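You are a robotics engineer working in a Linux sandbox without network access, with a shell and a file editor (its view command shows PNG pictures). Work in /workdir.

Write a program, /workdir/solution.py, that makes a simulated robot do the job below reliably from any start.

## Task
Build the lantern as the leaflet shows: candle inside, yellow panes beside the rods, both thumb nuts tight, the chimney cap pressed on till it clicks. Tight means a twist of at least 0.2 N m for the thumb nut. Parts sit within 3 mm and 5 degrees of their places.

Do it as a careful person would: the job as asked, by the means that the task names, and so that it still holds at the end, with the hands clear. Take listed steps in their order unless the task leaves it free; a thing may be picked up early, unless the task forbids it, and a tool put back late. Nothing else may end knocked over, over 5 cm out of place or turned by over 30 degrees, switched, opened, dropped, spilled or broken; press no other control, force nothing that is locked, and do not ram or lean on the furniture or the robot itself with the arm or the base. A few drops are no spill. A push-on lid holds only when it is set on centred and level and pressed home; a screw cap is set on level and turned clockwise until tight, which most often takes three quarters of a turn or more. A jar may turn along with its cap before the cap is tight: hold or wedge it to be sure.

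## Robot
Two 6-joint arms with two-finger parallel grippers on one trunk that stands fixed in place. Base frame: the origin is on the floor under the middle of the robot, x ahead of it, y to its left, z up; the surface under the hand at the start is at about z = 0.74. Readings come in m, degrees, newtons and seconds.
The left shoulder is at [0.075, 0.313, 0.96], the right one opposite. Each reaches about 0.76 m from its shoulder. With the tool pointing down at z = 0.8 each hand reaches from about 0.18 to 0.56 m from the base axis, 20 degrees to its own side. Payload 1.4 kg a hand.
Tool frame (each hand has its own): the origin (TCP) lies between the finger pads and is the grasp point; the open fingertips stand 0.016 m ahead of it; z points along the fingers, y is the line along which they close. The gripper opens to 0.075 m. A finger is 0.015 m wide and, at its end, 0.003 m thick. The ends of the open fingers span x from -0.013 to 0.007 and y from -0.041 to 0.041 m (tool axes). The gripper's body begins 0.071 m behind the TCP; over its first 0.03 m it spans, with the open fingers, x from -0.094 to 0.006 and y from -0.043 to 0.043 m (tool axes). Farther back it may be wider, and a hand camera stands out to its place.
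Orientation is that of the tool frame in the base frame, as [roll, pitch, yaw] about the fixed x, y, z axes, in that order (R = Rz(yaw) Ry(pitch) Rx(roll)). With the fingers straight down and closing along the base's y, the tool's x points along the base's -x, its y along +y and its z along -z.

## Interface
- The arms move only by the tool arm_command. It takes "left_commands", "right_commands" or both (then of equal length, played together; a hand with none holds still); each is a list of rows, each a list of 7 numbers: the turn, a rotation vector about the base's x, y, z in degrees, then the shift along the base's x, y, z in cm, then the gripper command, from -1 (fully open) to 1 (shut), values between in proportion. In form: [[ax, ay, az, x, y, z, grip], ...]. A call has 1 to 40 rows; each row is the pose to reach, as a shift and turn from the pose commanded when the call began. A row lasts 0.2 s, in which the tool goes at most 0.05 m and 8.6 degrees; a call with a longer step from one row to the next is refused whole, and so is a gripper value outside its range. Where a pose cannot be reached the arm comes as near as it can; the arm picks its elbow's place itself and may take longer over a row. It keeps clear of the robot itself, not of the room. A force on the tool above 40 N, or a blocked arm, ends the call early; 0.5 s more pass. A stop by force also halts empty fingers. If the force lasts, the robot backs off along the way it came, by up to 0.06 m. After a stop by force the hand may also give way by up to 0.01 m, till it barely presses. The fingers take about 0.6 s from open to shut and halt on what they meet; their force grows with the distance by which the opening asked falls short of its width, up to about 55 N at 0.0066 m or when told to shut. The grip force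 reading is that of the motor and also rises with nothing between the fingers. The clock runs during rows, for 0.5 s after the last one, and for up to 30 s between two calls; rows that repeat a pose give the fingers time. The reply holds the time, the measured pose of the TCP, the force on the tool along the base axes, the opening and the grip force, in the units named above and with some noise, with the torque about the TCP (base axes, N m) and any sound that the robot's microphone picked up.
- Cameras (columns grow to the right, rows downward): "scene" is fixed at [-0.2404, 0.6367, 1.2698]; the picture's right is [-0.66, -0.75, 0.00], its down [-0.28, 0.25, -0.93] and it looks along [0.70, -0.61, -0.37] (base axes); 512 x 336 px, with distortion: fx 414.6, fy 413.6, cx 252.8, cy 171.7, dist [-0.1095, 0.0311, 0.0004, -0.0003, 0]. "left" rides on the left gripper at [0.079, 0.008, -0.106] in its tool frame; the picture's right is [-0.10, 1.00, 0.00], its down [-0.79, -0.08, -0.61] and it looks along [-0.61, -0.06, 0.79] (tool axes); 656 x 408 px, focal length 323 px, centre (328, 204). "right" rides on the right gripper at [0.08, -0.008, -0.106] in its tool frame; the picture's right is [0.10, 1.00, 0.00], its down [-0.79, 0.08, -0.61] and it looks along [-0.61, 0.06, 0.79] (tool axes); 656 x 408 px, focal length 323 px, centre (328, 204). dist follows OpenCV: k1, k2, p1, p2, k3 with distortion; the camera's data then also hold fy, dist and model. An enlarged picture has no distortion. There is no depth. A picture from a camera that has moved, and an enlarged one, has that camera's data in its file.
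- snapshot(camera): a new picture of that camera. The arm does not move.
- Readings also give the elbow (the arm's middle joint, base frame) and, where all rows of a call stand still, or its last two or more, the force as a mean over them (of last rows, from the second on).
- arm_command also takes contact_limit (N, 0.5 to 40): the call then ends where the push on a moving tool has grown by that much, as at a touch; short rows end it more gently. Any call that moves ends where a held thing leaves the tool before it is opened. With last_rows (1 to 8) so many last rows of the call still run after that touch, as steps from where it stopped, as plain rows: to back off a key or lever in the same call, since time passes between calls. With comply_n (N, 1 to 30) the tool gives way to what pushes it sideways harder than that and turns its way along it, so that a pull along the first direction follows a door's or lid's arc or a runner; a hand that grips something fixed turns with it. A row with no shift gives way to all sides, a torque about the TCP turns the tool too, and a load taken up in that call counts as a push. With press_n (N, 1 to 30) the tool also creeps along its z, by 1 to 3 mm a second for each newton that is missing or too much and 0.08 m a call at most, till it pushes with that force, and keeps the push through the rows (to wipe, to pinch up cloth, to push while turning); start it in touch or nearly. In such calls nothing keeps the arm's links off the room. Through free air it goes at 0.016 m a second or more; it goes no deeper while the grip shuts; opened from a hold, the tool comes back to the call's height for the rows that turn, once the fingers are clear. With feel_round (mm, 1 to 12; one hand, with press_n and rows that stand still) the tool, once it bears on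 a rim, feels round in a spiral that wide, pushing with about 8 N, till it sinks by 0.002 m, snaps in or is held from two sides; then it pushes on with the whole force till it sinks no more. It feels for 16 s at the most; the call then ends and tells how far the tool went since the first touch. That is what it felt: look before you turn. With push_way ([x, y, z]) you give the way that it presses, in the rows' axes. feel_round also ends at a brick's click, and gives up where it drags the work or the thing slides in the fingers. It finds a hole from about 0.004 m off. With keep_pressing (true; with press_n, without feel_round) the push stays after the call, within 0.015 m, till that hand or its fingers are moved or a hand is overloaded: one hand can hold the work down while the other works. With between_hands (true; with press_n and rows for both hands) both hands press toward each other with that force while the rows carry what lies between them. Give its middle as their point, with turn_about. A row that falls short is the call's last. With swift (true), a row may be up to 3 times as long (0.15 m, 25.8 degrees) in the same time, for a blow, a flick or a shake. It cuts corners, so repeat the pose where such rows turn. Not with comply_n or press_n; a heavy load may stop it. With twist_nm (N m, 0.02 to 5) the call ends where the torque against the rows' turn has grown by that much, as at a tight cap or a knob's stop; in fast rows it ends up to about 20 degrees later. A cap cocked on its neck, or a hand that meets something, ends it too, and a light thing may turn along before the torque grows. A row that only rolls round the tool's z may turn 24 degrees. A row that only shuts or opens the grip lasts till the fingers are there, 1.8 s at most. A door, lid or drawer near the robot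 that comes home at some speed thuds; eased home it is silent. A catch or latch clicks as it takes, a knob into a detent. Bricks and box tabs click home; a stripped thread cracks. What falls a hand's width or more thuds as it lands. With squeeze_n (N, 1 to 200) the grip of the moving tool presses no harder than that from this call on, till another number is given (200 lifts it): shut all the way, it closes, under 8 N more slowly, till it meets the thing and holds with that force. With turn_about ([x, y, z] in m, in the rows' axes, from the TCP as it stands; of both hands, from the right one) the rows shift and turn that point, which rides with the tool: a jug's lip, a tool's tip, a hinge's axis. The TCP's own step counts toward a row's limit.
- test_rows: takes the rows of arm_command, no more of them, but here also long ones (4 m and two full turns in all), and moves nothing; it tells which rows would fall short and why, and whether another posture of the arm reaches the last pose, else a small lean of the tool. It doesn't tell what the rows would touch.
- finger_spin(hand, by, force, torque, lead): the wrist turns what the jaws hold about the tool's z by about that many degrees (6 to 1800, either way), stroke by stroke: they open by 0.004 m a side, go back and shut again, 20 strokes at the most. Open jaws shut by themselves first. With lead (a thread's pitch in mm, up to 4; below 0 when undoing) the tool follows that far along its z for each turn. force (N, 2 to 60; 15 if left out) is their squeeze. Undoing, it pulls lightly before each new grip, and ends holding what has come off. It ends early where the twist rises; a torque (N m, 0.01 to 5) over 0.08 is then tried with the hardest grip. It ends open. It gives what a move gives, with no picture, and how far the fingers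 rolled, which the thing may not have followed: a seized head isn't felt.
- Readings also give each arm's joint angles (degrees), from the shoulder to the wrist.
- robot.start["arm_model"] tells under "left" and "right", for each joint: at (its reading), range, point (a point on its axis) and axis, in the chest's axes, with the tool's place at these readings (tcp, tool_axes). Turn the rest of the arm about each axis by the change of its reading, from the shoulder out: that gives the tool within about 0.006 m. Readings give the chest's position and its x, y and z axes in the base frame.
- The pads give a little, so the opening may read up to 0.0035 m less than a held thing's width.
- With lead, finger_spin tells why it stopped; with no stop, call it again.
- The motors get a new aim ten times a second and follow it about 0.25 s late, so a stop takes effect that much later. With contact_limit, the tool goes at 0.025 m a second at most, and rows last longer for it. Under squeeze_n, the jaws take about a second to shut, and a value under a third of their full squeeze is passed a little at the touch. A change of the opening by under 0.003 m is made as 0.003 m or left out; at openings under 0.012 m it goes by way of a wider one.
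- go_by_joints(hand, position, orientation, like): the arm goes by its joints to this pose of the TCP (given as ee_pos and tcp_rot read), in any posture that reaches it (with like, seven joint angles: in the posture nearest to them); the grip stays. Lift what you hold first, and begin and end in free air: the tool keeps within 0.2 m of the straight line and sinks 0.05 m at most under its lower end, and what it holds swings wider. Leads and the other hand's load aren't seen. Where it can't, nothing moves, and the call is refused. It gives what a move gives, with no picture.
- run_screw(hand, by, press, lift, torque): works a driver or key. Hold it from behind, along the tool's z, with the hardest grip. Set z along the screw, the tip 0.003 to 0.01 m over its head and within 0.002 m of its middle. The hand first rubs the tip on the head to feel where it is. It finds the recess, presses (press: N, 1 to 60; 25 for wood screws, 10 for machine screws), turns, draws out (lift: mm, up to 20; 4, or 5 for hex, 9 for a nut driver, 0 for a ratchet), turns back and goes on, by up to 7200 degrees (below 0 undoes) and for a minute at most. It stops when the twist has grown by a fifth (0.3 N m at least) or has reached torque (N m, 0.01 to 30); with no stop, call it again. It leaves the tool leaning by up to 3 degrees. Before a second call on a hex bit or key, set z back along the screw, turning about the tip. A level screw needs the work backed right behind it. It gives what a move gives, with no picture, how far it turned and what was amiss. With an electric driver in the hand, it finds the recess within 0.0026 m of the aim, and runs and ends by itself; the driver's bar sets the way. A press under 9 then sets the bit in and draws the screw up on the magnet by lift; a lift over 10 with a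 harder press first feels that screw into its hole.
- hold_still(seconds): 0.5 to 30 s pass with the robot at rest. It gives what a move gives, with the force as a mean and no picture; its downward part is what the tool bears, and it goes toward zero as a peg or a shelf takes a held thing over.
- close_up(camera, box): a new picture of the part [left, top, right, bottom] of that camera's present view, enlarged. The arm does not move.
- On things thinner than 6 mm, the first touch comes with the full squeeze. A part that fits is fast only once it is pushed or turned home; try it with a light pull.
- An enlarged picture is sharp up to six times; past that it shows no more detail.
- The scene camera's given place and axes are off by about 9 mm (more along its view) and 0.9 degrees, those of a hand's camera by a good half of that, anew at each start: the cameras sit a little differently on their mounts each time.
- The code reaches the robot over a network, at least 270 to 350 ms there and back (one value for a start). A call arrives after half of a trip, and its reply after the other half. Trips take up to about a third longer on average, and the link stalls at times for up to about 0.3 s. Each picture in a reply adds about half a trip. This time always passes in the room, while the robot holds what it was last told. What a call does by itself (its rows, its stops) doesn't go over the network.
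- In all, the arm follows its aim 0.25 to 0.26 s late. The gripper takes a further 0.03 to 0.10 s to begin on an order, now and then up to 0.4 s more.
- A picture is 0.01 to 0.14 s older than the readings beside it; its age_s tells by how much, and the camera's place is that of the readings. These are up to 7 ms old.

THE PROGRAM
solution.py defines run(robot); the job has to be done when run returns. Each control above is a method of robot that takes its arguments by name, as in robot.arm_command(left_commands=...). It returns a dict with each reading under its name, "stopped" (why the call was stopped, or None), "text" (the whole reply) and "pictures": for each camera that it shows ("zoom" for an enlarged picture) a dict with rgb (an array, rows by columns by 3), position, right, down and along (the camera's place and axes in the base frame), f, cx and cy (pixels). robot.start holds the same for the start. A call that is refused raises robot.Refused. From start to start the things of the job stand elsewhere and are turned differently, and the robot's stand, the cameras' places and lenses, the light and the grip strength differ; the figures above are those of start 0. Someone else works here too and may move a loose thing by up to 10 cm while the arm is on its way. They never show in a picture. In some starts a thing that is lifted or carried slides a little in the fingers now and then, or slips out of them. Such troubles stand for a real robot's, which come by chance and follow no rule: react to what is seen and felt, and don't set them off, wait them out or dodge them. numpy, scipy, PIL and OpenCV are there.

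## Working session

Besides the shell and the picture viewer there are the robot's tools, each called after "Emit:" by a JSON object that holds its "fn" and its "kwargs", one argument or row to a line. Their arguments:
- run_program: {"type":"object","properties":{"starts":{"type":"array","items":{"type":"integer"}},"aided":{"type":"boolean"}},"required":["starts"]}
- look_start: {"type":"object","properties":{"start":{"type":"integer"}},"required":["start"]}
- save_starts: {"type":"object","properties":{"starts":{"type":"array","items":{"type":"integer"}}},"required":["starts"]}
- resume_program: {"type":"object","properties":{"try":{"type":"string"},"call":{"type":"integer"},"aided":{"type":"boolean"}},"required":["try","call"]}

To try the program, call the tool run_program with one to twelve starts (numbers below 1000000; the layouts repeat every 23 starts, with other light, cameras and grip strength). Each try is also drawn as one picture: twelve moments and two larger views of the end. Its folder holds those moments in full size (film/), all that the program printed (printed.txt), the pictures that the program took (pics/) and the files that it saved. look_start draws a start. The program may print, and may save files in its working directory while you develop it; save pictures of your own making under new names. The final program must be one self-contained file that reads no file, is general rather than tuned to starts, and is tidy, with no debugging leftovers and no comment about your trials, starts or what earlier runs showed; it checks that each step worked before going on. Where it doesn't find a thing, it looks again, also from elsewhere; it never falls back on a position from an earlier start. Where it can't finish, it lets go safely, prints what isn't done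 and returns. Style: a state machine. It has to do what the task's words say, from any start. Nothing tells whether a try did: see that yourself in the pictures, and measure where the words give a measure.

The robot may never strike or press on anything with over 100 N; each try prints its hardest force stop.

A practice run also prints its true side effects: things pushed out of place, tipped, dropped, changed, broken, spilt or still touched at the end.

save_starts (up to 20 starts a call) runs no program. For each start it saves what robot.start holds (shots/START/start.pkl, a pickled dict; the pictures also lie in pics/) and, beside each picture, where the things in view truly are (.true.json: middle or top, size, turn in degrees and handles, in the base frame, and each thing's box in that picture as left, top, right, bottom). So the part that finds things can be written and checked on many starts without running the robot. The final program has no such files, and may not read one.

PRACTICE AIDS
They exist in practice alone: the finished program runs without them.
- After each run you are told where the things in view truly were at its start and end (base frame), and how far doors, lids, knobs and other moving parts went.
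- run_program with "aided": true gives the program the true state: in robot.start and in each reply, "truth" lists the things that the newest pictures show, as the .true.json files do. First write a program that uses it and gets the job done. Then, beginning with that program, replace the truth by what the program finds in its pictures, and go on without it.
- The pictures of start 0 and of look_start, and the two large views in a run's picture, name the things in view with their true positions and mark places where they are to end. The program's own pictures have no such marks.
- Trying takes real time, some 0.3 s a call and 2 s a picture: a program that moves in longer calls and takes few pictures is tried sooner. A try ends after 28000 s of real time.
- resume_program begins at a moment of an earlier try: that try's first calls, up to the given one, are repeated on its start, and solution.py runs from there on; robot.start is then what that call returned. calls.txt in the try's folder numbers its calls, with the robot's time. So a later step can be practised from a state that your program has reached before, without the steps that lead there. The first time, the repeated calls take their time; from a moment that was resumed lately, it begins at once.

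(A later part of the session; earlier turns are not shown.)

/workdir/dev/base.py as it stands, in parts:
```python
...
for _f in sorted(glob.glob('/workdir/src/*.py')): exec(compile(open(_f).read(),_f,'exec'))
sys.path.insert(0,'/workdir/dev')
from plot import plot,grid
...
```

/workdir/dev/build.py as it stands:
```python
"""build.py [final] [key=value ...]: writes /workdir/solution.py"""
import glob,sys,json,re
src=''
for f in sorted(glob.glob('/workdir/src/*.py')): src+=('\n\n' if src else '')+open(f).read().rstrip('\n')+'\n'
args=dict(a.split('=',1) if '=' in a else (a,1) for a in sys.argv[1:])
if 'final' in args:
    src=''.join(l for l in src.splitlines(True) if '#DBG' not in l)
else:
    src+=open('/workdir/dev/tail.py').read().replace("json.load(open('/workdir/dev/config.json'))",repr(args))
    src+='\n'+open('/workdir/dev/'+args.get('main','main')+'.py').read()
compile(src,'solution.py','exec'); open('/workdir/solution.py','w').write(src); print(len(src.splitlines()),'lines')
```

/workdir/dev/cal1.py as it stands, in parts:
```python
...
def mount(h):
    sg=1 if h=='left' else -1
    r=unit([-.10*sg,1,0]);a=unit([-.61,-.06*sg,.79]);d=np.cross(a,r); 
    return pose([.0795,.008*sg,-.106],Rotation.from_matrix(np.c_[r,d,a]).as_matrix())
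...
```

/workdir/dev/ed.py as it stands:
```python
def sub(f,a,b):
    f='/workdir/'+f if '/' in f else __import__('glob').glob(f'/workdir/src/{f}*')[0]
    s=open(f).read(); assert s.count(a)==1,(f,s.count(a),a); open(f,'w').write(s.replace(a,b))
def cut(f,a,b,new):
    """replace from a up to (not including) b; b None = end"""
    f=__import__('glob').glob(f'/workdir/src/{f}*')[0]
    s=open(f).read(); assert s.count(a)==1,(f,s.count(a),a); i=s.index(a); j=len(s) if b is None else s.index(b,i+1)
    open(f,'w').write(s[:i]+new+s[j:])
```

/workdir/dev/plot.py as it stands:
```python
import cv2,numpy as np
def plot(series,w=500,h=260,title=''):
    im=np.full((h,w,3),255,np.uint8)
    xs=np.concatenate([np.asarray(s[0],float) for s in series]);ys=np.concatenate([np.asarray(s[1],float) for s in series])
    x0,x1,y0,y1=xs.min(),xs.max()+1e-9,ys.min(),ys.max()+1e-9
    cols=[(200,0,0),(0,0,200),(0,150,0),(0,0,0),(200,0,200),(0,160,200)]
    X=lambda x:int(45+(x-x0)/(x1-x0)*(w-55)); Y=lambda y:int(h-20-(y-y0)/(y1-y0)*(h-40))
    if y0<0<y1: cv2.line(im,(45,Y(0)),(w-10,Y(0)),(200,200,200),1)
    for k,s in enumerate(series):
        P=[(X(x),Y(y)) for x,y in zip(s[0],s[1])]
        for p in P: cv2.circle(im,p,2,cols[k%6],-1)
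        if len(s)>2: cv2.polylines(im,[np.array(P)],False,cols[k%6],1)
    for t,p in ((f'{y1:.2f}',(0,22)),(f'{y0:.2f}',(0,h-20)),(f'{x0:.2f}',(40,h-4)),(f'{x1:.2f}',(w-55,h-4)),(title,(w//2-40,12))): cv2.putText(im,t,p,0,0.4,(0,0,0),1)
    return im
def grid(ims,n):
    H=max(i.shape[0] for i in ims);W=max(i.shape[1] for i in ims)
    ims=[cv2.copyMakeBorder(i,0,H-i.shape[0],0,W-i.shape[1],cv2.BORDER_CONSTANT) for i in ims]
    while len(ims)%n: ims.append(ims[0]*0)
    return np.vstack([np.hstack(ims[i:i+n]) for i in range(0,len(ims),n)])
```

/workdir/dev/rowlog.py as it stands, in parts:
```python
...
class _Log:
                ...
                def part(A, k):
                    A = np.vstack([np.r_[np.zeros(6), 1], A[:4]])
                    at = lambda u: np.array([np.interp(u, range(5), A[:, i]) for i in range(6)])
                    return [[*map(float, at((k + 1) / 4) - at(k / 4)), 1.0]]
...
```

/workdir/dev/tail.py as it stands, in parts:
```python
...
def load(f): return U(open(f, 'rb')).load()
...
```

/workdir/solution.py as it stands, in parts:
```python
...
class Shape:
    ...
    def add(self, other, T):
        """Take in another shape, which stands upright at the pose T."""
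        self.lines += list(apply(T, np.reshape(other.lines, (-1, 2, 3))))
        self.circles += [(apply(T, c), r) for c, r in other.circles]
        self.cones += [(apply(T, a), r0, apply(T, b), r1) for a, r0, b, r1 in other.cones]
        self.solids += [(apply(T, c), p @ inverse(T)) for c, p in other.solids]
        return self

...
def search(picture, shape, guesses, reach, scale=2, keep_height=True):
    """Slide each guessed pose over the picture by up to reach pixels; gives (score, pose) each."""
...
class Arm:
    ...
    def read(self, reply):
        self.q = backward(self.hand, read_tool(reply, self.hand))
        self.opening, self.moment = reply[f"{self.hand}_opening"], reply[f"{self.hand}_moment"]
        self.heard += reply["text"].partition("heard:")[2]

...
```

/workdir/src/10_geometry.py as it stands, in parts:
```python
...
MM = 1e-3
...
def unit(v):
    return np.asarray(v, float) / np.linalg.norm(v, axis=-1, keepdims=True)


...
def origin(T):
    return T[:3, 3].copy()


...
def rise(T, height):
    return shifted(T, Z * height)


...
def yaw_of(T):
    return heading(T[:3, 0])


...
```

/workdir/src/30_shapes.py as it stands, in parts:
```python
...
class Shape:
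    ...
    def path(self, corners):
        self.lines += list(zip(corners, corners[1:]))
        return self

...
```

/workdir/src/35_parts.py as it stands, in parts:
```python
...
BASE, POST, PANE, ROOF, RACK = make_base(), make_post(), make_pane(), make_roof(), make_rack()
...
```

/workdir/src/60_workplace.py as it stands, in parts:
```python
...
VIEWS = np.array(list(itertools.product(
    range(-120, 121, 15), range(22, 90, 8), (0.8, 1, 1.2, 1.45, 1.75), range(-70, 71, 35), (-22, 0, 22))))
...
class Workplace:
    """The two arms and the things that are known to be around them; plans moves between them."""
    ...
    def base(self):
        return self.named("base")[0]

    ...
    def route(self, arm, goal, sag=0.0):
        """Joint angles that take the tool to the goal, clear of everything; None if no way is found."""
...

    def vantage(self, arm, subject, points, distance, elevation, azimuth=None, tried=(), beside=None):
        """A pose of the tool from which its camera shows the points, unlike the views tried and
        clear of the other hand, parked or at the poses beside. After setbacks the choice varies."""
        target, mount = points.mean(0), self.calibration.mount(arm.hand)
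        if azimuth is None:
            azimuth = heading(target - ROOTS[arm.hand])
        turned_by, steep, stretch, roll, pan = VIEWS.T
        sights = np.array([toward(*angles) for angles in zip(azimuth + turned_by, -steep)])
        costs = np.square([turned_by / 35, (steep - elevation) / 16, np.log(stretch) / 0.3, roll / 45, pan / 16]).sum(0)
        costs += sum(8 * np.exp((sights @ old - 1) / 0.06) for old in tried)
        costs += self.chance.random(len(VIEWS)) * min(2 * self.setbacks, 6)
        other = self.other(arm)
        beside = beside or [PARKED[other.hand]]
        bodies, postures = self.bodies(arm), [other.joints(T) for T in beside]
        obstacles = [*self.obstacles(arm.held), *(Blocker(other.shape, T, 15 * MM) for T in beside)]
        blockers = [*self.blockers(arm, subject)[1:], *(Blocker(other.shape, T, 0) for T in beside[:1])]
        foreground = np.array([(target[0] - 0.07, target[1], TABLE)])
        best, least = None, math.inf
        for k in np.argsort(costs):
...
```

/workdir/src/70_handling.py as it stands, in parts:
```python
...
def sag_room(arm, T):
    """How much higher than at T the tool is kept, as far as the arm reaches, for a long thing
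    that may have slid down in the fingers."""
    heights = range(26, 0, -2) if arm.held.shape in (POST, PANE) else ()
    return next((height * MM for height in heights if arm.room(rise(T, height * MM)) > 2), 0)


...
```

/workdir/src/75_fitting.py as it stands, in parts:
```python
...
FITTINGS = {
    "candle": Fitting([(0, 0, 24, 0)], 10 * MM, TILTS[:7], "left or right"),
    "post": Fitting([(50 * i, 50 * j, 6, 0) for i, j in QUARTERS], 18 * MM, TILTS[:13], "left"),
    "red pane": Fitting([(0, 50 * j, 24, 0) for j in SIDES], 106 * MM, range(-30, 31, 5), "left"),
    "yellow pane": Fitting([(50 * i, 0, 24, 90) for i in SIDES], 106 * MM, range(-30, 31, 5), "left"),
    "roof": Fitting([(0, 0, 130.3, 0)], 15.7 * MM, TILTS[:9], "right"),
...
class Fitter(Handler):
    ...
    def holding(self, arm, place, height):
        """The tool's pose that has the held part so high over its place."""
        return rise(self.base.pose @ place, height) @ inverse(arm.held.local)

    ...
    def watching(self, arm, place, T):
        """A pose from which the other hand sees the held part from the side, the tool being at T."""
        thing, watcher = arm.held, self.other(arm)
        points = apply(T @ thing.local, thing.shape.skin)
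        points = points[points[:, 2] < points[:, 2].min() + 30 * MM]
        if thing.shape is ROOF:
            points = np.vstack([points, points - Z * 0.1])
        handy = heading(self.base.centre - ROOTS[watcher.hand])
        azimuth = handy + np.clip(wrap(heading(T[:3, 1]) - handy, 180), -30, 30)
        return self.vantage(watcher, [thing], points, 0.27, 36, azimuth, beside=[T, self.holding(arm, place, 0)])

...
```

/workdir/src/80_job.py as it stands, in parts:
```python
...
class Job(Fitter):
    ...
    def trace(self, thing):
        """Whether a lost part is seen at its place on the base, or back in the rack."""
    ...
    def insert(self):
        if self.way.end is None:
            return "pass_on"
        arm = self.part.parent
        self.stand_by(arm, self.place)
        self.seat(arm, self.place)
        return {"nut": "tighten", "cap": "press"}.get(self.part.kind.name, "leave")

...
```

```bash
cd /workdir; python3 - <<'EOF'
import sys; sys.path.insert(0,'/workdir/dev')
from ed import *
sub('60',"""tried=(), beside=None):
        \"\"\"A pose of the tool from which its camera shows the points, unlike the views tried and
        clear of the other hand, parked or at the poses beside. After setbacks the choice varies.\"\"\"""",
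"""tried=(), beside=None, face=None):
        \"\"\"A pose of the tool from which its camera shows the points, unlike the views tried, not
        edge-on to a face with this normal, and clear of the other hand, parked or at the poses
        beside. After setbacks the choice varies.\"\"\"""")
sub('60',"""        costs += self.chance.random(len(VIEWS))""","""        if face is not None:
            costs += 12 * np.exp(-np.square(sights @ face / 0.25))
        costs += self.chance.random(len(VIEWS))""")
sub('75',"""        return self.vantage(watcher, [thing], points, 0.27, 36, azimuth, beside=[T, self.holding(arm, place, 0)])""",
"""        return self.vantage(watcher, [thing], points, 0.27, 36, azimuth, beside=[T, self.holding(arm, place, 0)],
                            face=T[:3, 1] if thing.shape is PANE else None)""")
EOF
cat > dev/edgeon.py <<'EOF'
from base import *
import re
_v=Workplace.vantage
for run in sys.argv[1:]:
  for d in sorted(glob.glob(f'/workdir/runs/{run}*')):
    calls=[int(l.split()[0]) for l in open(d+'/trace.txt') if '===== insert' in l]
    out=[]
    for c in calls:
        j=load(f'{d}/ck/{c}.pkl')
        if j.part.shape is not PANE or j.way.end is None: continue
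        arm=j.part.parent; place=j.place
        T=j.holding(arm,place,FITTINGS[j.part.kind.name].entry+14*MM); T=rise(T,sag_room(arm,T)); s=''
        for use in (0,1):
            Workplace.vantage=_v if use else (lambda self,*a,face=None,**k:_v(self,*a,**k))
            V=j.watching(arm,place,T); eye=origin(V@j.calibration.mount('right')); sight=unit(origin(T@j.part.local)-eye)
            s+=f" {np.degrees(np.arcsin(abs(sight@T[:3,1]))):3.0f}({j.view_cost[0]:.0f})"
            if use and s.split()[0].split('(')[0]!=s.split()[1].split('(')[0]: s+=str(j.view_cost[1].tolist())+('' if j.route(j.right,V) else 'NOROUTE')
        out.append(s)
    print(d[-8:],f'{yaw_of(j.base.pose):4.0f}','|'.join(out),flush=True)
EOF
cd dev; timeout 500 python3 edgeon.py 071 061 060
```

```text
Traceback (most recent call last):
  File "/workdir/dev/edgeon.py", line 9, in <module>
    j=load(f'{d}/ck/{c}.pkl')
  File "tail", line 52, in load
    nv=6*len(views); x=np.zeros(nv+len(names))
                ^^^^^^^^^^^^^^^^^^^^^^^
AttributeError: Can't get attribute 'Refused' on <module '__main__' from '/workdir/dev/edgeon.py'>
```

```bash
cd /workdir; sed -n 1,52p dev/tail.py | cut -c1-220; head -8 dev/pd7.py
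```

```text
# ---------------------------------------------------------------- development only
import pickle, os, json, time, sys, io
np.set_printoptions(precision=4, suppress=True, linewidth=200)
CONFIG = json.load(open('/workdir/dev/config.json'))
DEV = {'t0': time.time()}

class Wrap:
    def __init__(s, r):
        s.r, s.start, s.calls, s.Refused, s.truth, s.last = r, r.start, 0, r.Refused, r.start.get('truth'), r.start
        s.t = r.start.get('t', 0)
    def __getattr__(s, name):
        if name.startswith('__'): raise AttributeError(name)
        def call(**kw):
            s.calls += 1
            rep = getattr(s.r, name)(**kw)
            if 't' in rep: s.t = rep['t']; s.last = rep
            if rep.get('truth'): s.truth = rep['truth']
            with open('replies.txt', 'a') as f:
                f.write(f"#{s.calls} {name} " + str({k: (len(v) if k.endswith('commands') else v) for k, v in kw.items()}) + ' ' + ' | '.join(
                    l for l in rep['text'].split('\n') if not any(w in l for w in ('elbow', 'chest', 'allow a turn'))) [:900] + '\n')
            return rep
        return call

class Quiet(tuple):
    def __str__(s): return ""

def fmt(v):
    if isinstance(v, np.ndarray) and v.shape == (4, 4): return f"[{(origin(v)*1e3).round(1)} yaw {yaw_of(v):.1f} lean {lean_of(v):.1f}]"
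    if isinstance(v, np.ndarray) and v.shape == (6,): return str((v * [1e3, 1e3, 1e3, 1, 1, 1]).round(2))
    if isinstance(v, float): return f"{v:.4g}"
    return str(v)

def say(*a):
    r = DEV['robot']
    with open('trace.txt', 'a') as f: f.write(f"{r.calls} t{r.t:.0f}" + (f"/{time.time() - DEV['t0']:.0f}/{time.process_time():.0f} " if a[0] == '=====' else ' ') + ' '.join(fmt(v) for v in a) + '\n')

class P(pickle.Pickler):
    def persistent_id(s, o):
        if isinstance(o, Wrap): return 'robot'
        if isinstance(o, Kind): return 'kind:' + o.name
        if isinstance(o, (Shape, type)) or (callable(o) and getattr(o, '__module__', None) == __name__ and not hasattr(o, '__self__')):
            for k, v in globals().items():
                if v is o: return 'g:' + k
        return None
class U(pickle.Unpickler):
    def persistent_load(s, k):
        return DEV.get('robot') if k == 'robot' else KINDS[k[5:]] if k.startswith('kind:') else globals()[k[2:]]
def dump(o, f):
    with open(f, 'wb') as h: P(h).dump(o)
def load(f): return U(open(f, 'rb')).load()
from base import *
import traceback
poses={}
for s in (277,280,283,287): poses.update(pickle.load(open(f'/workdir/tmp/pp{s}.pkl','rb')))
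def say(*a): print('     ',' '.join(fmt(v) for v in a)[:230],flush=True) if a[0] in('plan_rim','meeting') else 0
def fake_send(moves,**o):
    for arm,aims in moves.items():
        arm.q=arm.goal; arm.commanded=aims[-1]; arm.opening=0.003 if arm.grip>0.99 else (1-arm.grip)/2*Arm.OPEN
```

```bash
cd /workdir/dev; sed -i 's/^import re$/class Refused(Exception): pass/' edgeon.py; timeout 500 python3 edgeon.py 071 061 060
```

```text
start359   76    8(3)  25(4)[15.0, 46.0, 1.2, 35.0, -22.0]|   5(4)  19(8)[75.0, 22.0, 1.2, 0.0, 0.0]|  55(3)  55(3)|  55(1)  55(1)
start360   74   18(3)  18(6)|   7(5)  20(7)[75.0, 22.0, 1.2, 0.0, 0.0]|  55(3)  55(3)|  59(1)  59(1)
start329  -79   18(4)  32(4)[45.0, 22.0, 1.2, 35.0, 0.0]|  17(6)  26(7)[45.0, 38.0, 1.2, 70.0, -22.0]|  45(1)  45(1)|  58(1)  58(1)
start330  -84   27(3)  27(4)|  12(6)  12(12)|  59(3)  59(3)|  56(1)  56(1)
start331   79   10(3)  22(4)[30.0, 30.0, 1.0, 70.0, 0.0]|   3(4)  16(9)[75.0, 22.0, 1.2, 0.0, 0.0]|  55(3)  55(3)|  59(1)  59(1)
start332   75    8(3)  22(5)[30.0, 22.0, 1.0, 70.0, 0.0]|   5(5)  19(9)[75.0, 22.0, 1.2, 0.0, 0.0]|  56(3)  56(3)|  59(1)  59(1)
start333  -85   36(4)  36(4)|  12(6)  24(11)[45.0, 30.0, 1.0, 70.0, -22.0]|  59(3)  59(3)|  56(1)  56(1)
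start334  -81   35(2)  35(2)|  25(6)  25(7)|  61(1)  61(1)|  55(1)  55(1)
start319   85   15(3)  22(6)[30.0, 46.0, 1.2, -35.0, 22.0]|   3(5)  25(10)[90.0, 22.0, 1.2, 0.0, -22.0]|  66(2)  66(2)|  59(1)  59(1)
start320   88   18(3)  31(4)[30.0, 30.0, 1.2, 70.0, 0.0]|  17(5)  17(8)|  59(2)  59(2)|  58(1)  58(1)
start321  -84   34(3)  34(3)|  13(6)  26(9)[45.0, 30.0, 1.0, 70.0, 0.0]
start322   78   11(3)  27(4)[15.0, 46.0, 1.45, 35.0, 0.0]|   3(5)  31(10)[90.0, 22.0, 1.2, 0.0, -22.0]|  59(3)  59(3)|  63(1)  63(1)
start323  -80   30(3)  30(4)|  14(6)  28(8)[45.0, 30.0, 1.0, 70.0, -22.0]|  61(1)  61(1)|  59(1)  59(1)
start324   79   10(3)  20(5)[30.0, 38.0, 1.2, 70.0, 0.0]|   3(4)  30(10)[90.0, 22.0, 1.2, 0.0, -22.0]|  55(3)  55(3)|  59(1)  59(1)
start325   76    8(3)  30(4)[15.0, 38.0, 1.2, 0.0, 0.0]|   8(4)  18(9)[75.0, 30.0, 1.2, 0.0, -22.0]|  66(1)  66(1)|  59(1)  59(1)
start326   76    9(2)  22(5)[30.0, 30.0, 1.0, 70.0, 0.0]|   8(5)  32(10)[90.0, 22.0, 1.2, 0.0, -22.0]|  66(2)  66(2)|  59(1)  59(1)
start327  -78   27(3)  33(4)[45.0, 22.0, 1.2, 35.0, 0.0]|  18(5)  27(7)[45.0, 38.0, 1.2, 70.0, -22.0]|  44(1)  44(1)|  58(1)  58(1)
start328  -81   28(3)  28(4)|  12(6)  24(7)[45.0, 38.0, 1.2, 70.0, -22.0]|  62(1)  62(1)|  55(1)  55(1)
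```

```bash
cd /workdir; python3 dev/build.py 'until=fetch:yellow pane'
```

```text
2856 lines
```

Emit:
{"fn": "run_program", "kwargs": {
  "starts": [359,331,319,326,333,328],
  "aided": true
}}

```text
start 359: the program ran to its end; ended at 544 s after 247 calls; force stops 0; side effects: none; picture: runs/073_start359/film.png
truly, at the start (base frame, m): lantern base middle [0.499, -0.075, 0.813], turned -99.0 degrees; grooved post middle [0.601, 0.148, 0.812], turned -83.0 degrees; grooved post middle [0.555, 0.143, 0.812], turned -83.0 degrees; grooved post middle [0.51, 0.137, 0.812], turned -83.0 degrees; grooved post middle [0.464, 0.132, 0.812], turned -83.0 degrees; red glass pane middle [0.587, 0.253, 0.802], turned -83.0 degrees; red glass pane middle [0.541, 0.248, 0.802], turned -83.0 degrees; yellow glass pane middle [0.499, 0.243, 0.802], turned -83.0 degrees; yellow glass pane middle [0.453, 0.237, 0.802], turned -83.0 degrees; pillar candle middle [0.38, -0.184, 0.77], turned 10.0 degrees; lantern roof middle [0.595, -0.31, 0.781], turned -90.0 degrees; thumb nut middle [0.432, -0.276, 0.747], turned -155.0 degrees; thumb nut middle [0.485, -0.337, 0.757], turned 90.0 degrees; chimney cap middle [0.392, -0.426, 0.752], turned -77.0 degrees; teal t-shirt middle [0.503, 0.489, 0.772], its own corners (two of the hem, then the upper outer ends) [[0.424, 0.485, 0.741], [0.496, 0.493, 0.741], [0.552, 0.391, 0.741], [0.448, 0.566, 0.741]], the middle of its top edge [0.587, 0.467, 0.745], 20% lying open; pane stand middle [0.525, 0.205, 0.757], turned -83.0 degrees
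truly, at the end (base frame, m): lantern base middle [0.274, -0.018, 0.813], turned -102.0 degrees; grooved post middle [0.236, 0.042, 0.808], turned -102.0 degrees; grooved post middle [0.214, -0.056, 0.808], turned 168.0 degrees; grooved post middle [0.333, 0.02, 0.808], turned -102.0 degrees; grooved post middle [0.312, -0.077, 0.808], turned -102.0 degrees; red glass pane middle [0.225, -0.008, 0.816], turned -102.0 degrees; red glass pane middle [0.322, -0.029, 0.816], turned -102.0 degrees; yellow glass pane middle [0.406, 0.253, 0.802], turned -85.0 degrees; yellow glass pane middle [0.36, 0.249, 0.802], turned -85.0 degrees; pillar candle middle [0.273, -0.017, 0.794], turned -32.0 degrees; lantern roof middle [0.595, -0.31, 0.781], turned -90.0 degrees; thumb nut middle [0.432, -0.276, 0.747], turned -155.0 degrees; thumb nut middle [0.485, -0.337, 0.757], turned 90.0 degrees; chimney cap middle [0.392, -0.426, 0.752], turned -77.0 degrees; pane stand middle [0.434, 0.215, 0.757], turned -85.0 degrees; square parts board middle [0.56, -0.31, 0.745], turned -90.0 degrees

start 331: the program ran to its end; ended at 604 s after 271 calls; force stops 0; side effects: none; picture: runs/073_start331/film.png
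truly, at the start (base frame, m): lantern base middle [0.474, -0.025, 0.813], turned -109.0 degrees; grooved post middle [0.627, 0.155, 0.812], turned -86.0 degrees; grooved post middle [0.581, 0.152, 0.812], turned -86.0 degrees; grooved post middle [0.536, 0.148, 0.812], turned -86.0 degrees; grooved post middle [0.49, 0.145, 0.812], turned -86.0 degrees; red glass pane middle [0.618, 0.261, 0.802], turned -86.0 degrees; red glass pane middle [0.572, 0.257, 0.802], turned -86.0 degrees; yellow glass pane middle [0.529, 0.254, 0.802], turned -86.0 degrees; yellow glass pane middle [0.483, 0.251, 0.802], turned -86.0 degrees; pillar candle middle [0.503, -0.219, 0.78], turned -22.0 degrees; lantern roof middle [0.655, -0.337, 0.781], turned -167.0 degrees; thumb nut middle [0.43, -0.25, 0.747], turned 96.0 degrees; thumb nut middle [0.485, -0.337, 0.757], turned 90.0 degrees; chimney cap middle [0.412, -0.391, 0.752], turned 111.0 degrees; teal t-shirt middle [0.503, 0.489, 0.772], its own corners (two of the hem, then the upper outer ends) [[0.424, 0.485, 0.741], [0.496, 0.493, 0.741], [0.552, 0.391, 0.741], [0.448, 0.566, 0.741]], the middle of its top edge [0.587, 0.466, 0.745], 20% lying open; square parts board middle [0.56, -0.31, 0.745], turned -90.0 degrees
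truly, at the end (base frame, m): lantern base middle [0.283, -0.012, 0.813], turned -101.0 degrees; grooved post middle [0.243, 0.047, 0.808], turned 169.0 degrees; grooved post middle [0.224, -0.051, 0.808], turned 169.0 degrees; grooved post middle [0.341, 0.028, 0.808], turned -101.0 degrees; grooved post middle [0.322, -0.07, 0.808], turned 169.0 degrees; red glass pane middle [0.233, -0.002, 0.816], turned -101.0 degrees; red glass pane middle [0.331, -0.021, 0.816], turned -101.0 degrees; yellow glass pane middle [0.409, 0.262, 0.802], turned -87.0 degrees; yellow glass pane middle [0.364, 0.26, 0.802], turned -87.0 degrees; pillar candle middle [0.282, -0.011, 0.794], turned 43.0 degrees; lantern roof middle [0.655, -0.337, 0.781], turned -167.0 degrees; thumb nut middle [0.43, -0.25, 0.747], turned 96.0 degrees; thumb nut middle [0.485, -0.337, 0.757], turned 90.0 degrees; chimney cap middle [0.412, -0.391, 0.752], turned 111.0 degrees; pane stand middle [0.437, 0.223, 0.757], turned -87.0 degrees; square parts board middle [0.56, -0.31, 0.745], turned -90.0 degrees

start 319: the program ran to its end; ended at 557 s after 240 calls; force stops 0; side effects: none; picture: runs/073_start319/film.png
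truly, at the start (base frame, m): lantern base middle [0.481, 0.041, 0.813], turned -97.0 degrees; grooved post middle [0.625, 0.274, 0.812], turned -79.0 degrees; grooved post middle [0.58, 0.265, 0.812], turned -79.0 degrees; grooved post middle [0.535, 0.257, 0.812], turned -79.0 degrees; grooved post middle [0.49, 0.248, 0.812], turned -79.0 degrees; red glass pane middle [0.604, 0.377, 0.802], turned -79.0 degrees; red glass pane middle [0.559, 0.369, 0.802], turned -79.0 degrees; yellow glass pane middle [0.517, 0.361, 0.802], turned -79.0 degrees; yellow glass pane middle [0.472, 0.352, 0.802], turned -79.0 degrees; pillar candle middle [0.513, -0.113, 0.78], turned -146.0 degrees; lantern roof middle [0.619, -0.242, 0.781], turned 178.0 degrees; thumb nut middle [0.418, -0.168, 0.747], turned 121.0 degrees; thumb nut middle [0.485, -0.237, 0.757], turned 90.0 degrees; chimney cap middle [0.488, -0.373, 0.752], turned -162.0 degrees; striped cloth middle [0.477, -0.515, 0.761], its own corners [[0.583, -0.501, 0.753], [0.55, -0.593, 0.741], [0.472, -0.566, 0.788], [0.414, -0.419, 0.741]], 25% lying open; teal t-shirt middle [0.503, 0.589, 0.772], its own corners (two of the hem, then the upper outer ends) [[0.424, 0.585, 0.741], [0.496, 0.593, 0.741], [0.552, 0.491, 0.741], [0.448, 0.666, 0.741]], the middle of its top edge [0.587, 0.567, 0.745], 20% lying open
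truly, at the end (base frame, m): lantern base middle [0.273, -0.012, 0.813], turned -93.0 degrees; grooved post middle [0.226, 0.04, 0.808], turned 177.0 degrees; grooved post middle [0.326, 0.035, 0.808], turned -93.0 degrees; grooved post middle [0.221, -0.06, 0.808], turned 177.0 degrees; grooved post middle [0.321, -0.065, 0.808], turned 177.0 degrees; red glass pane middle [0.223, -0.01, 0.816], turned 87.0 degrees; red glass pane middle [0.323, -0.014, 0.816], turned 87.0 degrees; yellow glass pane middle [0.397, 0.36, 0.802], turned -81.0 degrees; yellow glass pane middle [0.352, 0.353, 0.802], turned -81.0 degrees; pillar candle middle [0.273, -0.012, 0.794], turned -119.0 degrees; lantern roof middle [0.619, -0.242, 0.781], turned 178.0 degrees; thumb nut middle [0.418, -0.168, 0.747], turned 121.0 degrees; thumb nut middle [0.485, -0.237, 0.757], turned 90.0 degrees; chimney cap middle [0.488, -0.373, 0.752], turned -162.0 degrees; square parts board middle [0.56, -0.21, 0.745], turned -90.0 degrees; pane stand middle [0.428, 0.325, 0.757], turned -81.0 degrees

start 326: the program ran to its end; ended at 552 s after 254 calls; force stops 0; side effects: none; picture: runs/073_start326/film.png
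truly, at the start (base frame, m): lantern base middle [0.464, 0.115, 0.813], turned -102.0 degrees; grooved post middle [0.599, 0.283, 0.812], turned -93.0 degrees; grooved post middle [0.553, 0.285, 0.812], turned -93.0 degrees; grooved post middle [0.507, 0.288, 0.812], turned -93.0 degrees; grooved post middle [0.461, 0.29, 0.812], turned -93.0 degrees; red glass pane middle [0.602, 0.389, 0.802], turned -93.0 degrees; red glass pane middle [0.556, 0.391, 0.802], turned -93.0 degrees; yellow glass pane middle [0.514, 0.393, 0.802], turned -93.0 degrees; yellow glass pane middle [0.468, 0.396, 0.802], turned -93.0 degrees; pillar candle middle [0.401, -0.082, 0.77], turned 16.0 degrees; lantern roof middle [0.626, -0.247, 0.781], turned -57.0 degrees; thumb nut middle [0.459, -0.099, 0.757], turned -152.0 degrees; thumb nut middle [0.485, -0.187, 0.757], turned 90.0 degrees; chimney cap middle [0.471, -0.319, 0.752], turned 43.0 degrees; striped cloth middle [0.477, -0.465, 0.761], its own corners [[0.583, -0.451, 0.753], [0.55, -0.543, 0.741], [0.472, -0.516, 0.788], [0.414, -0.369, 0.741]], 25% lying open; teal t-shirt middle [0.503, 0.639, 0.772], its own corners (two of the hem, then the upper outer ends) [[0.424, 0.635, 0.741], [0.496, 0.643, 0.741], [0.552, 0.541, 0.741], [0.448, 0.716, 0.741]], the middle of its top edge [0.587, 0.616, 0.745], 20% lying open
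truly, at the end (base frame, m): lantern base middle [0.284, -0.011, 0.813], turned -104.0 degrees; grooved post middle [0.247, 0.05, 0.808], turned -104.0 degrees; grooved post middle [0.224, -0.048, 0.808], turned 167.0 degrees; grooved post middle [0.345, 0.026, 0.808], turned -104.0 degrees; grooved post middle [0.321, -0.071, 0.808], turned -103.0 degrees; red glass pane middle [0.235, 0.001, 0.816], turned 77.0 degrees; red glass pane middle [0.333, -0.023, 0.816], turned 77.0 degrees; yellow glass pane middle [0.416, 0.394, 0.802], turned -94.0 degrees; yellow glass pane middle [0.37, 0.397, 0.802], turned -94.0 degrees; pillar candle middle [0.284, -0.011, 0.794], turned 47.0 degrees; lantern roof middle [0.626, -0.247, 0.781], turned -57.0 degrees; thumb nut middle [0.459, -0.099, 0.757], turned -152.0 degrees; thumb nut middle [0.485, -0.187, 0.757], turned 90.0 degrees; chimney cap middle [0.471, -0.319, 0.752], turned 43.0 degrees; square parts board middle [0.56, -0.16, 0.745], turned -90.0 degrees; pane stand middle [0.438, 0.352, 0.757], turned -94.0 degrees

start 333: the program ran to its end; ended at 599 s after 276 calls; force stops 0; side effects: none; picture: runs/073_start333/film.png
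truly, at the start (base frame, m): lantern base middle [0.498, -0.049, 0.813], turned -79.0 degrees; grooved post middle [0.594, 0.124, 0.812], turned -101.0 degrees; grooved post middle [0.549, 0.132, 0.812], turned -101.0 degrees; grooved post middle [0.504, 0.141, 0.812], turned -101.0 degrees; grooved post middle [0.459, 0.15, 0.812], turned -101.0 degrees; red glass pane middle [0.613, 0.228, 0.802], turned -101.0 degrees; red glass pane middle [0.568, 0.237, 0.802], turned -101.0 degrees; yellow glass pane middle [0.525, 0.245, 0.802], turned -101.0 degrees; yellow glass pane middle [0.48, 0.253, 0.802], turned -101.0 degrees; pillar candle middle [0.429, -0.198, 0.77], turned -148.0 degrees; lantern roof middle [0.614, -0.35, 0.781], turned -101.0 degrees; thumb nut middle [0.39, -0.312, 0.747], turned 171.0 degrees; thumb nut middle [0.485, -0.337, 0.757], turned 90.0 degrees; chimney cap middle [0.478, -0.418, 0.762], turned -95.0 degrees; teal t-shirt middle [0.503, 0.489, 0.772], its own corners (two of the hem, then the upper outer ends) [[0.424, 0.485, 0.741], [0.496, 0.493, 0.741], [0.552, 0.391, 0.741], [0.448, 0.566, 0.741]], the middle of its top edge [0.587, 0.467, 0.745], 20% lying open; square parts board middle [0.56, -0.31, 0.745], turned -90.0 degrees
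truly, at the end (base frame, m): lantern base middle [0.29, -0.019, 0.813], turned -91.0 degrees; grooved post middle [0.241, 0.032, 0.808], turned 179.0 degrees; grooved post middle [0.341, 0.03, 0.808], turned -90.0 degrees; grooved post middle [0.24, -0.068, 0.808], turned 180.0 degrees; grooved post middle [0.34, -0.07, 0.808], turned 179.0 degrees; red glass pane middle [0.24, -0.019, 0.816], turned 89.0 degrees; red glass pane middle [0.34, -0.02, 0.816], turned 89.0 degrees; yellow glass pane middle [0.435, 0.256, 0.802], turned -102.0 degrees; yellow glass pane middle [0.39, 0.266, 0.802], turned -102.0 degrees; pillar candle middle [0.29, -0.019, 0.794], turned -140.0 degrees; lantern roof middle [0.614, -0.35, 0.781], turned -101.0 degrees; thumb nut middle [0.39, -0.312, 0.747], turned 171.0 degrees; thumb nut middle [0.485, -0.337, 0.757], turned 90.0 degrees; chimney cap middle [0.478, -0.418, 0.762], turned -95.0 degrees; pane stand middle [0.451, 0.211, 0.757], turned -102.0 degrees; square parts board middle [0.56, -0.31, 0.745], turned -90.0 degrees

start 328: the program ran to its end; ended at 539 s after 241 calls; force stops 0; side effects: none; picture: runs/073_start328/film.png
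truly, at the start (base frame, m): lantern base middle [0.489, -0.001, 0.813], turned -61.0 degrees; grooved post middle [0.608, 0.204, 0.812], turned -88.0 degrees; grooved post middle [0.562, 0.202, 0.812], turned -88.0 degrees; grooved post middle [0.516, 0.201, 0.812], turned -88.0 degrees; grooved post middle [0.47, 0.199, 0.812], turned -88.0 degrees; red glass pane middle [0.602, 0.31, 0.802], turned -88.0 degrees; red glass pane middle [0.556, 0.308, 0.802], turned -88.0 degrees; yellow glass pane middle [0.513, 0.307, 0.802], turned -88.0 degrees; yellow glass pane middle [0.467, 0.305, 0.802], turned -88.0 degrees; pillar candle middle [0.394, -0.208, 0.77], turned 93.0 degrees; lantern roof middle [0.653, -0.309, 0.781], turned 152.0 degrees; thumb nut middle [0.388, -0.264, 0.747], turned 54.0 degrees; thumb nut middle [0.485, -0.287, 0.757], turned 90.0 degrees; chimney cap middle [0.464, -0.413, 0.752], turned -77.0 degrees; teal t-shirt middle [0.503, 0.539, 0.772], its own corners (two of the hem, then the upper outer ends) [[0.424, 0.535, 0.741], [0.496, 0.543, 0.741], [0.552, 0.441, 0.741], [0.448, 0.616, 0.741]], the middle of its top edge [0.587, 0.517, 0.745], 20% lying open; square parts board middle [0.56, -0.26, 0.745], turned -90.0 degrees
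truly, at the end (base frame, m): lantern base middle [0.278, -0.015, 0.813], turned -82.0 degrees; grooved post middle [0.221, 0.029, 0.808], turned -172.0 degrees; grooved post middle [0.321, 0.041, 0.808], turned -173.0 degrees; grooved post middle [0.235, -0.071, 0.808], turned -173.0 degrees; grooved post middle [0.334, -0.058, 0.808], turned -173.0 degrees; red glass pane middle [0.228, -0.022, 0.816], turned 97.0 degrees; red glass pane middle [0.327, -0.008, 0.816], turned 97.0 degrees; yellow glass pane middle [0.414, 0.309, 0.802], turned -89.0 degrees; yellow glass pane middle [0.368, 0.308, 0.802], turned -89.0 degrees; pillar candle middle [0.277, -0.015, 0.794], turned 116.0 degrees; lantern roof middle [0.653, -0.309, 0.781], turned 152.0 degrees; thumb nut middle [0.388, -0.264, 0.747], turned 54.0 degrees; thumb nut middle [0.485, -0.287, 0.757], turned 90.0 degrees; chimney cap middle [0.464, -0.413, 0.752], turned -77.0 degrees; pane stand middle [0.439, 0.269, 0.757], turned -89.0 degrees; square parts board middle [0.56, -0.26, 0.745], turned -90.0 degrees
```

```bash
cd /workdir; for d in runs/073_*; do echo $d $(grep -c TROUBLE $d/trace.txt); grep TROUBLE $d/trace.txt | cut -c1-120; awk '/===== fetch red pane/{f=1} f' $d/trace.txt | grep -E "observe red|lowered|anchor" | grep -v anchor | sed -E 's/observe red pane //; s/\[\[[^]]*\] yaw[^]]*\] \[[^]]*\]//; s/(lowered \[[^]]*\]).*/\1/' | cut -d' ' -f3- | tr '\n' '|' ; echo; done
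```

```text
runs/073_start319 0
share 0.95 n 294  vs truth [-1.   0.1  1.1] tilt 1 |lowered [-0.3373  0.4171 97.2861]|share 0.94 n 284  vs truth [-0.5 -0.1  1.9] tilt 0 |share 0.89 n 95  vs truth [-0.3 -0.8 -0.4] tilt 0 |share 0.97 n 298  vs truth [-0.   1.2  0.1] tilt 0 |lowered [-0.3803  0.5058 96.0203]|share 0.98 n 290  vs truth [-0.4  1.5  0.3] tilt 0 |share 0.82 n 104  vs truth [0.  0.7 0.7] tilt 0 |
runs/073_start326 0
share 0.94 n 274  vs truth [-0.5 -1.   1. ] tilt 1 |lowered [-0.5416 -0.2818 97.6791]|share 0.93 n 264  vs truth [-0.1 -2.1  0.8] tilt 0 |share 0.87 n 107  vs truth [-0.5 -0.1 -0.2] tilt 0 |share 0.98 n 309  vs truth [-1.   0.8 -0.5] tilt 0 |lowered [  2.6263  -5.6875 106.4446]|share 0.91 n 323  vs truth [-0.5  1.4  1. ] tilt 3 |lowered [ 0.1725  0.3156 95.8192]|share 0.97 n 282  vs truth [-0.1  1.1 -0.1] tilt 0 |share 0.90 n 111  vs truth [ 0.5 -0.   0.4] tilt 0 |
runs/073_start328 0
share 0.96 n 281  vs truth [ 0.4 -0.3  1. ] tilt 1 |lowered [-0.3255  0.1829 96.4783]|share 0.94 n 290  vs truth [ 1.2 -0.1  1.1] tilt 0 |share 0.95 n 106  vs truth [ 0.5 -0.1  0.5] tilt 0 |share 0.90 n 282  vs truth [ 0.1 -0.1  0.2] tilt 1 |lowered [ 0.1589  0.1145 96.4205]|share 0.93 n 280  vs truth [0.2 0.3 1.2] tilt 0 |share 0.87 n 109  vs truth [0.8 0.3 0.6] tilt 0 |
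runs/073_start331 1
76 t169 TROUBLE fetch the candle is not where it was
share 0.89 n 280  vs truth [-0.1 -1.1  0.7] tilt 0 |lowered [ 0.6084  0.6415 97.3812]|share 0.94 n 251  vs truth [ 0.3 -1.8  0.5] tilt 0 |share 0.93 n 102  vs truth [ 0.8 -1.3 -0.1] tilt 0 |share 0.95 n 291  vs truth [0.9 0.7 0.4] tilt 0 |lowered [-0.3181  0.1371 96.5157]|share 0.95 n 274  vs truth [ 0.5  0.8 -0.2] tilt 0 |share 0.91 n 118  vs truth [1.2 0.1 0.1] tilt 0 |
runs/073_start333 0
share 0.84 n 280  vs truth [-0.1  0.6  0.4] tilt 0 |lowered [ 0.7328  0.2205 98.6183]|share 0.87 n 279  vs truth [-0.6  0.7  0.7] tilt 0 |share 0.92 n 101  vs truth [-0.1  1.  -0.4] tilt 0 |share 0.91 n 296  vs truth [-0.3 -1.3  1.2] tilt 0 |lowered [-0.0481 -0.3712 96.4483]|share 0.87 n 286  vs truth [-0.2  0.6  5.3] tilt 2 |lowered [0.0865 0.3433 4.5027]|share 0.82 n 44  vs truth [-0.9  0.   2.5] tilt 0 |lowered [-0.0907 -0.2776  1.9754]|share 0.93 n 40  vs truth [-0.6  0.   1.5] tilt 0 |share 0.99 n 105  vs truth [ 0.2  0.  -0.8] tilt 0 |
runs/073_start359 0
share 0.86 n 296  vs truth [-0.1 -0.3  0.8] tilt 1 |lowered [ 0.6177 -0.3078 98.876 ]|share 0.90 n 281  vs truth [-0.3  0.2  1.4] tilt 0 |share 0.88 n 112  vs truth [ 0.7  0.7 -0.4] tilt 0 |share 0.92 n 273  vs truth [-0.4  0.2  0.9] tilt 0 |lowered [-0.1283 -0.5731 96.1259]|share 0.92 n 270  vs truth [0.2 1.1 0.2] tilt 0 |share 0.90 n 118  vs truth [-0.2  0.5  0.1] tilt 0 |
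```

```bash
cd /workdir; python3 dev/build.py final; awk 'length>120{print FILENAME": "FNR": "length}' solution.py; python3 -m pyflakes solution.py 2>&1 | head; python3 - <<'EOF'
import ast,re,collections
src=open('/workdir/solution.py').read(); t=ast.parse(src)
words=collections.Counter(re.findall(r'[A-Za-z_]\w*',src))
names=set()
for n in ast.walk(t):
    if isinstance(n,(ast.FunctionDef,ast.ClassDef)): names.add(n.name)
    if isinstance(n,ast.Name) and isinstance(n.ctx,ast.Store): names.add(n.id)
    if isinstance(n,ast.Attribute) and isinstance(n.ctx,ast.Store): names.add(n.attr)
    if isinstance(n,ast.arg): names.add(n.arg)
    if isinstance(n,ast.alias): names.add((n.asname or n.name).split('.')[0])
print('used once:',[n for n in names if words[n]<2])
print([w for w in ('open','say','note','truth','DBG','CONFIG','pickle') if re.search(r'\b'+w+r'\(',src) or w in('DBG','CONFIG','pickle') and w in src])
EOF
grep -n "#" solution.py | cut -c1-150; head -22 solution.py; diff old/final_B.py solution.py | grep -c '^[<>]'
```

```text
2673 lines
python3.13: No module named pyflakes
used once: []
[]
24:# ---------------------------------------------------------------- geometry
25:# Lengths are in metres and angles in degrees; a pose is a 4 x 4 matrix.
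153:# ---------------------------------------------------------------- arm kinematics
230:# ---------------------------------------------------------------- edge models
382:# ---------------------------------------------------------------- the parts
383:# Each part's frame has its origin in the middle of its underside, with z up.
384:# The shapes are drawn in millimetres.
476:# How a thing looks and how it is held. spin: the turn that leaves it as it was, 0 if it is round;
477:# leans: the angles at which it may come to rest; weight and squeeze in newtons; hold: the point by
478:# which it is gripped; sides: the turn between the ways to grip it there; width: its thickness
479:# there; depth: how far along the fingers that point comes to lie (these in millimetres).
494:# ---------------------------------------------------------------- pictures
863:# ---------------------------------------------------------------- self-calibration
1003:# ---------------------------------------------------------------- the arms
1164:# ---------------------------------------------------------------- the workplace
1166:# Ways to look at something: heading, steepness, distance, and the camera's roll and pan.
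1397:# ---------------------------------------------------------------- finding things
1400:# Places from which a hand looks round: x, y, heading and tilt.
1403:# How a pane may stand where grooves hide and guide its sides: about home, or at any height.
1747:# ---------------------------------------------------------------- handling things
1750:BODY_PLAY = 0.08  # room kept between the hand and the table, for each metre behind the grasp point
1752:BITE = 8 * MM  # about how far ahead of the grasp point the pads bear
1754:# grip: the tool's pose in the thing's frame; end: the pose that the thing is taken to, if any.
2004:# ---------------------------------------------------------------- fitting parts
2006:TIGHT = 0.32  # N m as read: the twist that is asked for, and the wrist's own friction
2007:FLATTEST = 56  # the tilt at which the camera just clears the table while the fingers take the roof
2011:# Where the parts go on the base (x, y and z in millimetres, and yaw), how high above its place
2012:# a part first meets the lantern, and the tilts of the tool with which it may be put there.
2411:# ---------------------------------------------------------------- the job
2414:PATIENCE = 50  # steps in which no part gets fitted
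2566:        fallen_first = KINDS[name].shape is PANE and self.setbacks < 4  # it may lean on the other
"""Builds the glass lantern of the leaflet: candle, posts, panes, roof, thumb nuts and cap.

The hand cameras find each part by fitting its edges, and the lantern's base serves to calibrate
the arms. While one hand fits a part, the other one watches. The state machine is the class Job.
"""

import itertools
import math
from collections import namedtuple
from contextlib import suppress
from functools import cached_property, lru_cache

import cv2
import numpy as np
from numpy.lib.stride_tricks import sliding_window_view
from scipy.sparse.csgraph import dijkstra
from scipy.spatial import ConvexHull
from scipy.spatial.distance import cdist
from scipy.spatial.transform import Rotation

cv2.setNumThreads(1)

40
```

```bash
cd /workdir; cp solution.py old/final_C.py; rm -rf old/src_074; cp -r src old/src_074; df -h /workdir | tail -1
```

```text
/dev/vda        252G   17G   65G  21% /
```

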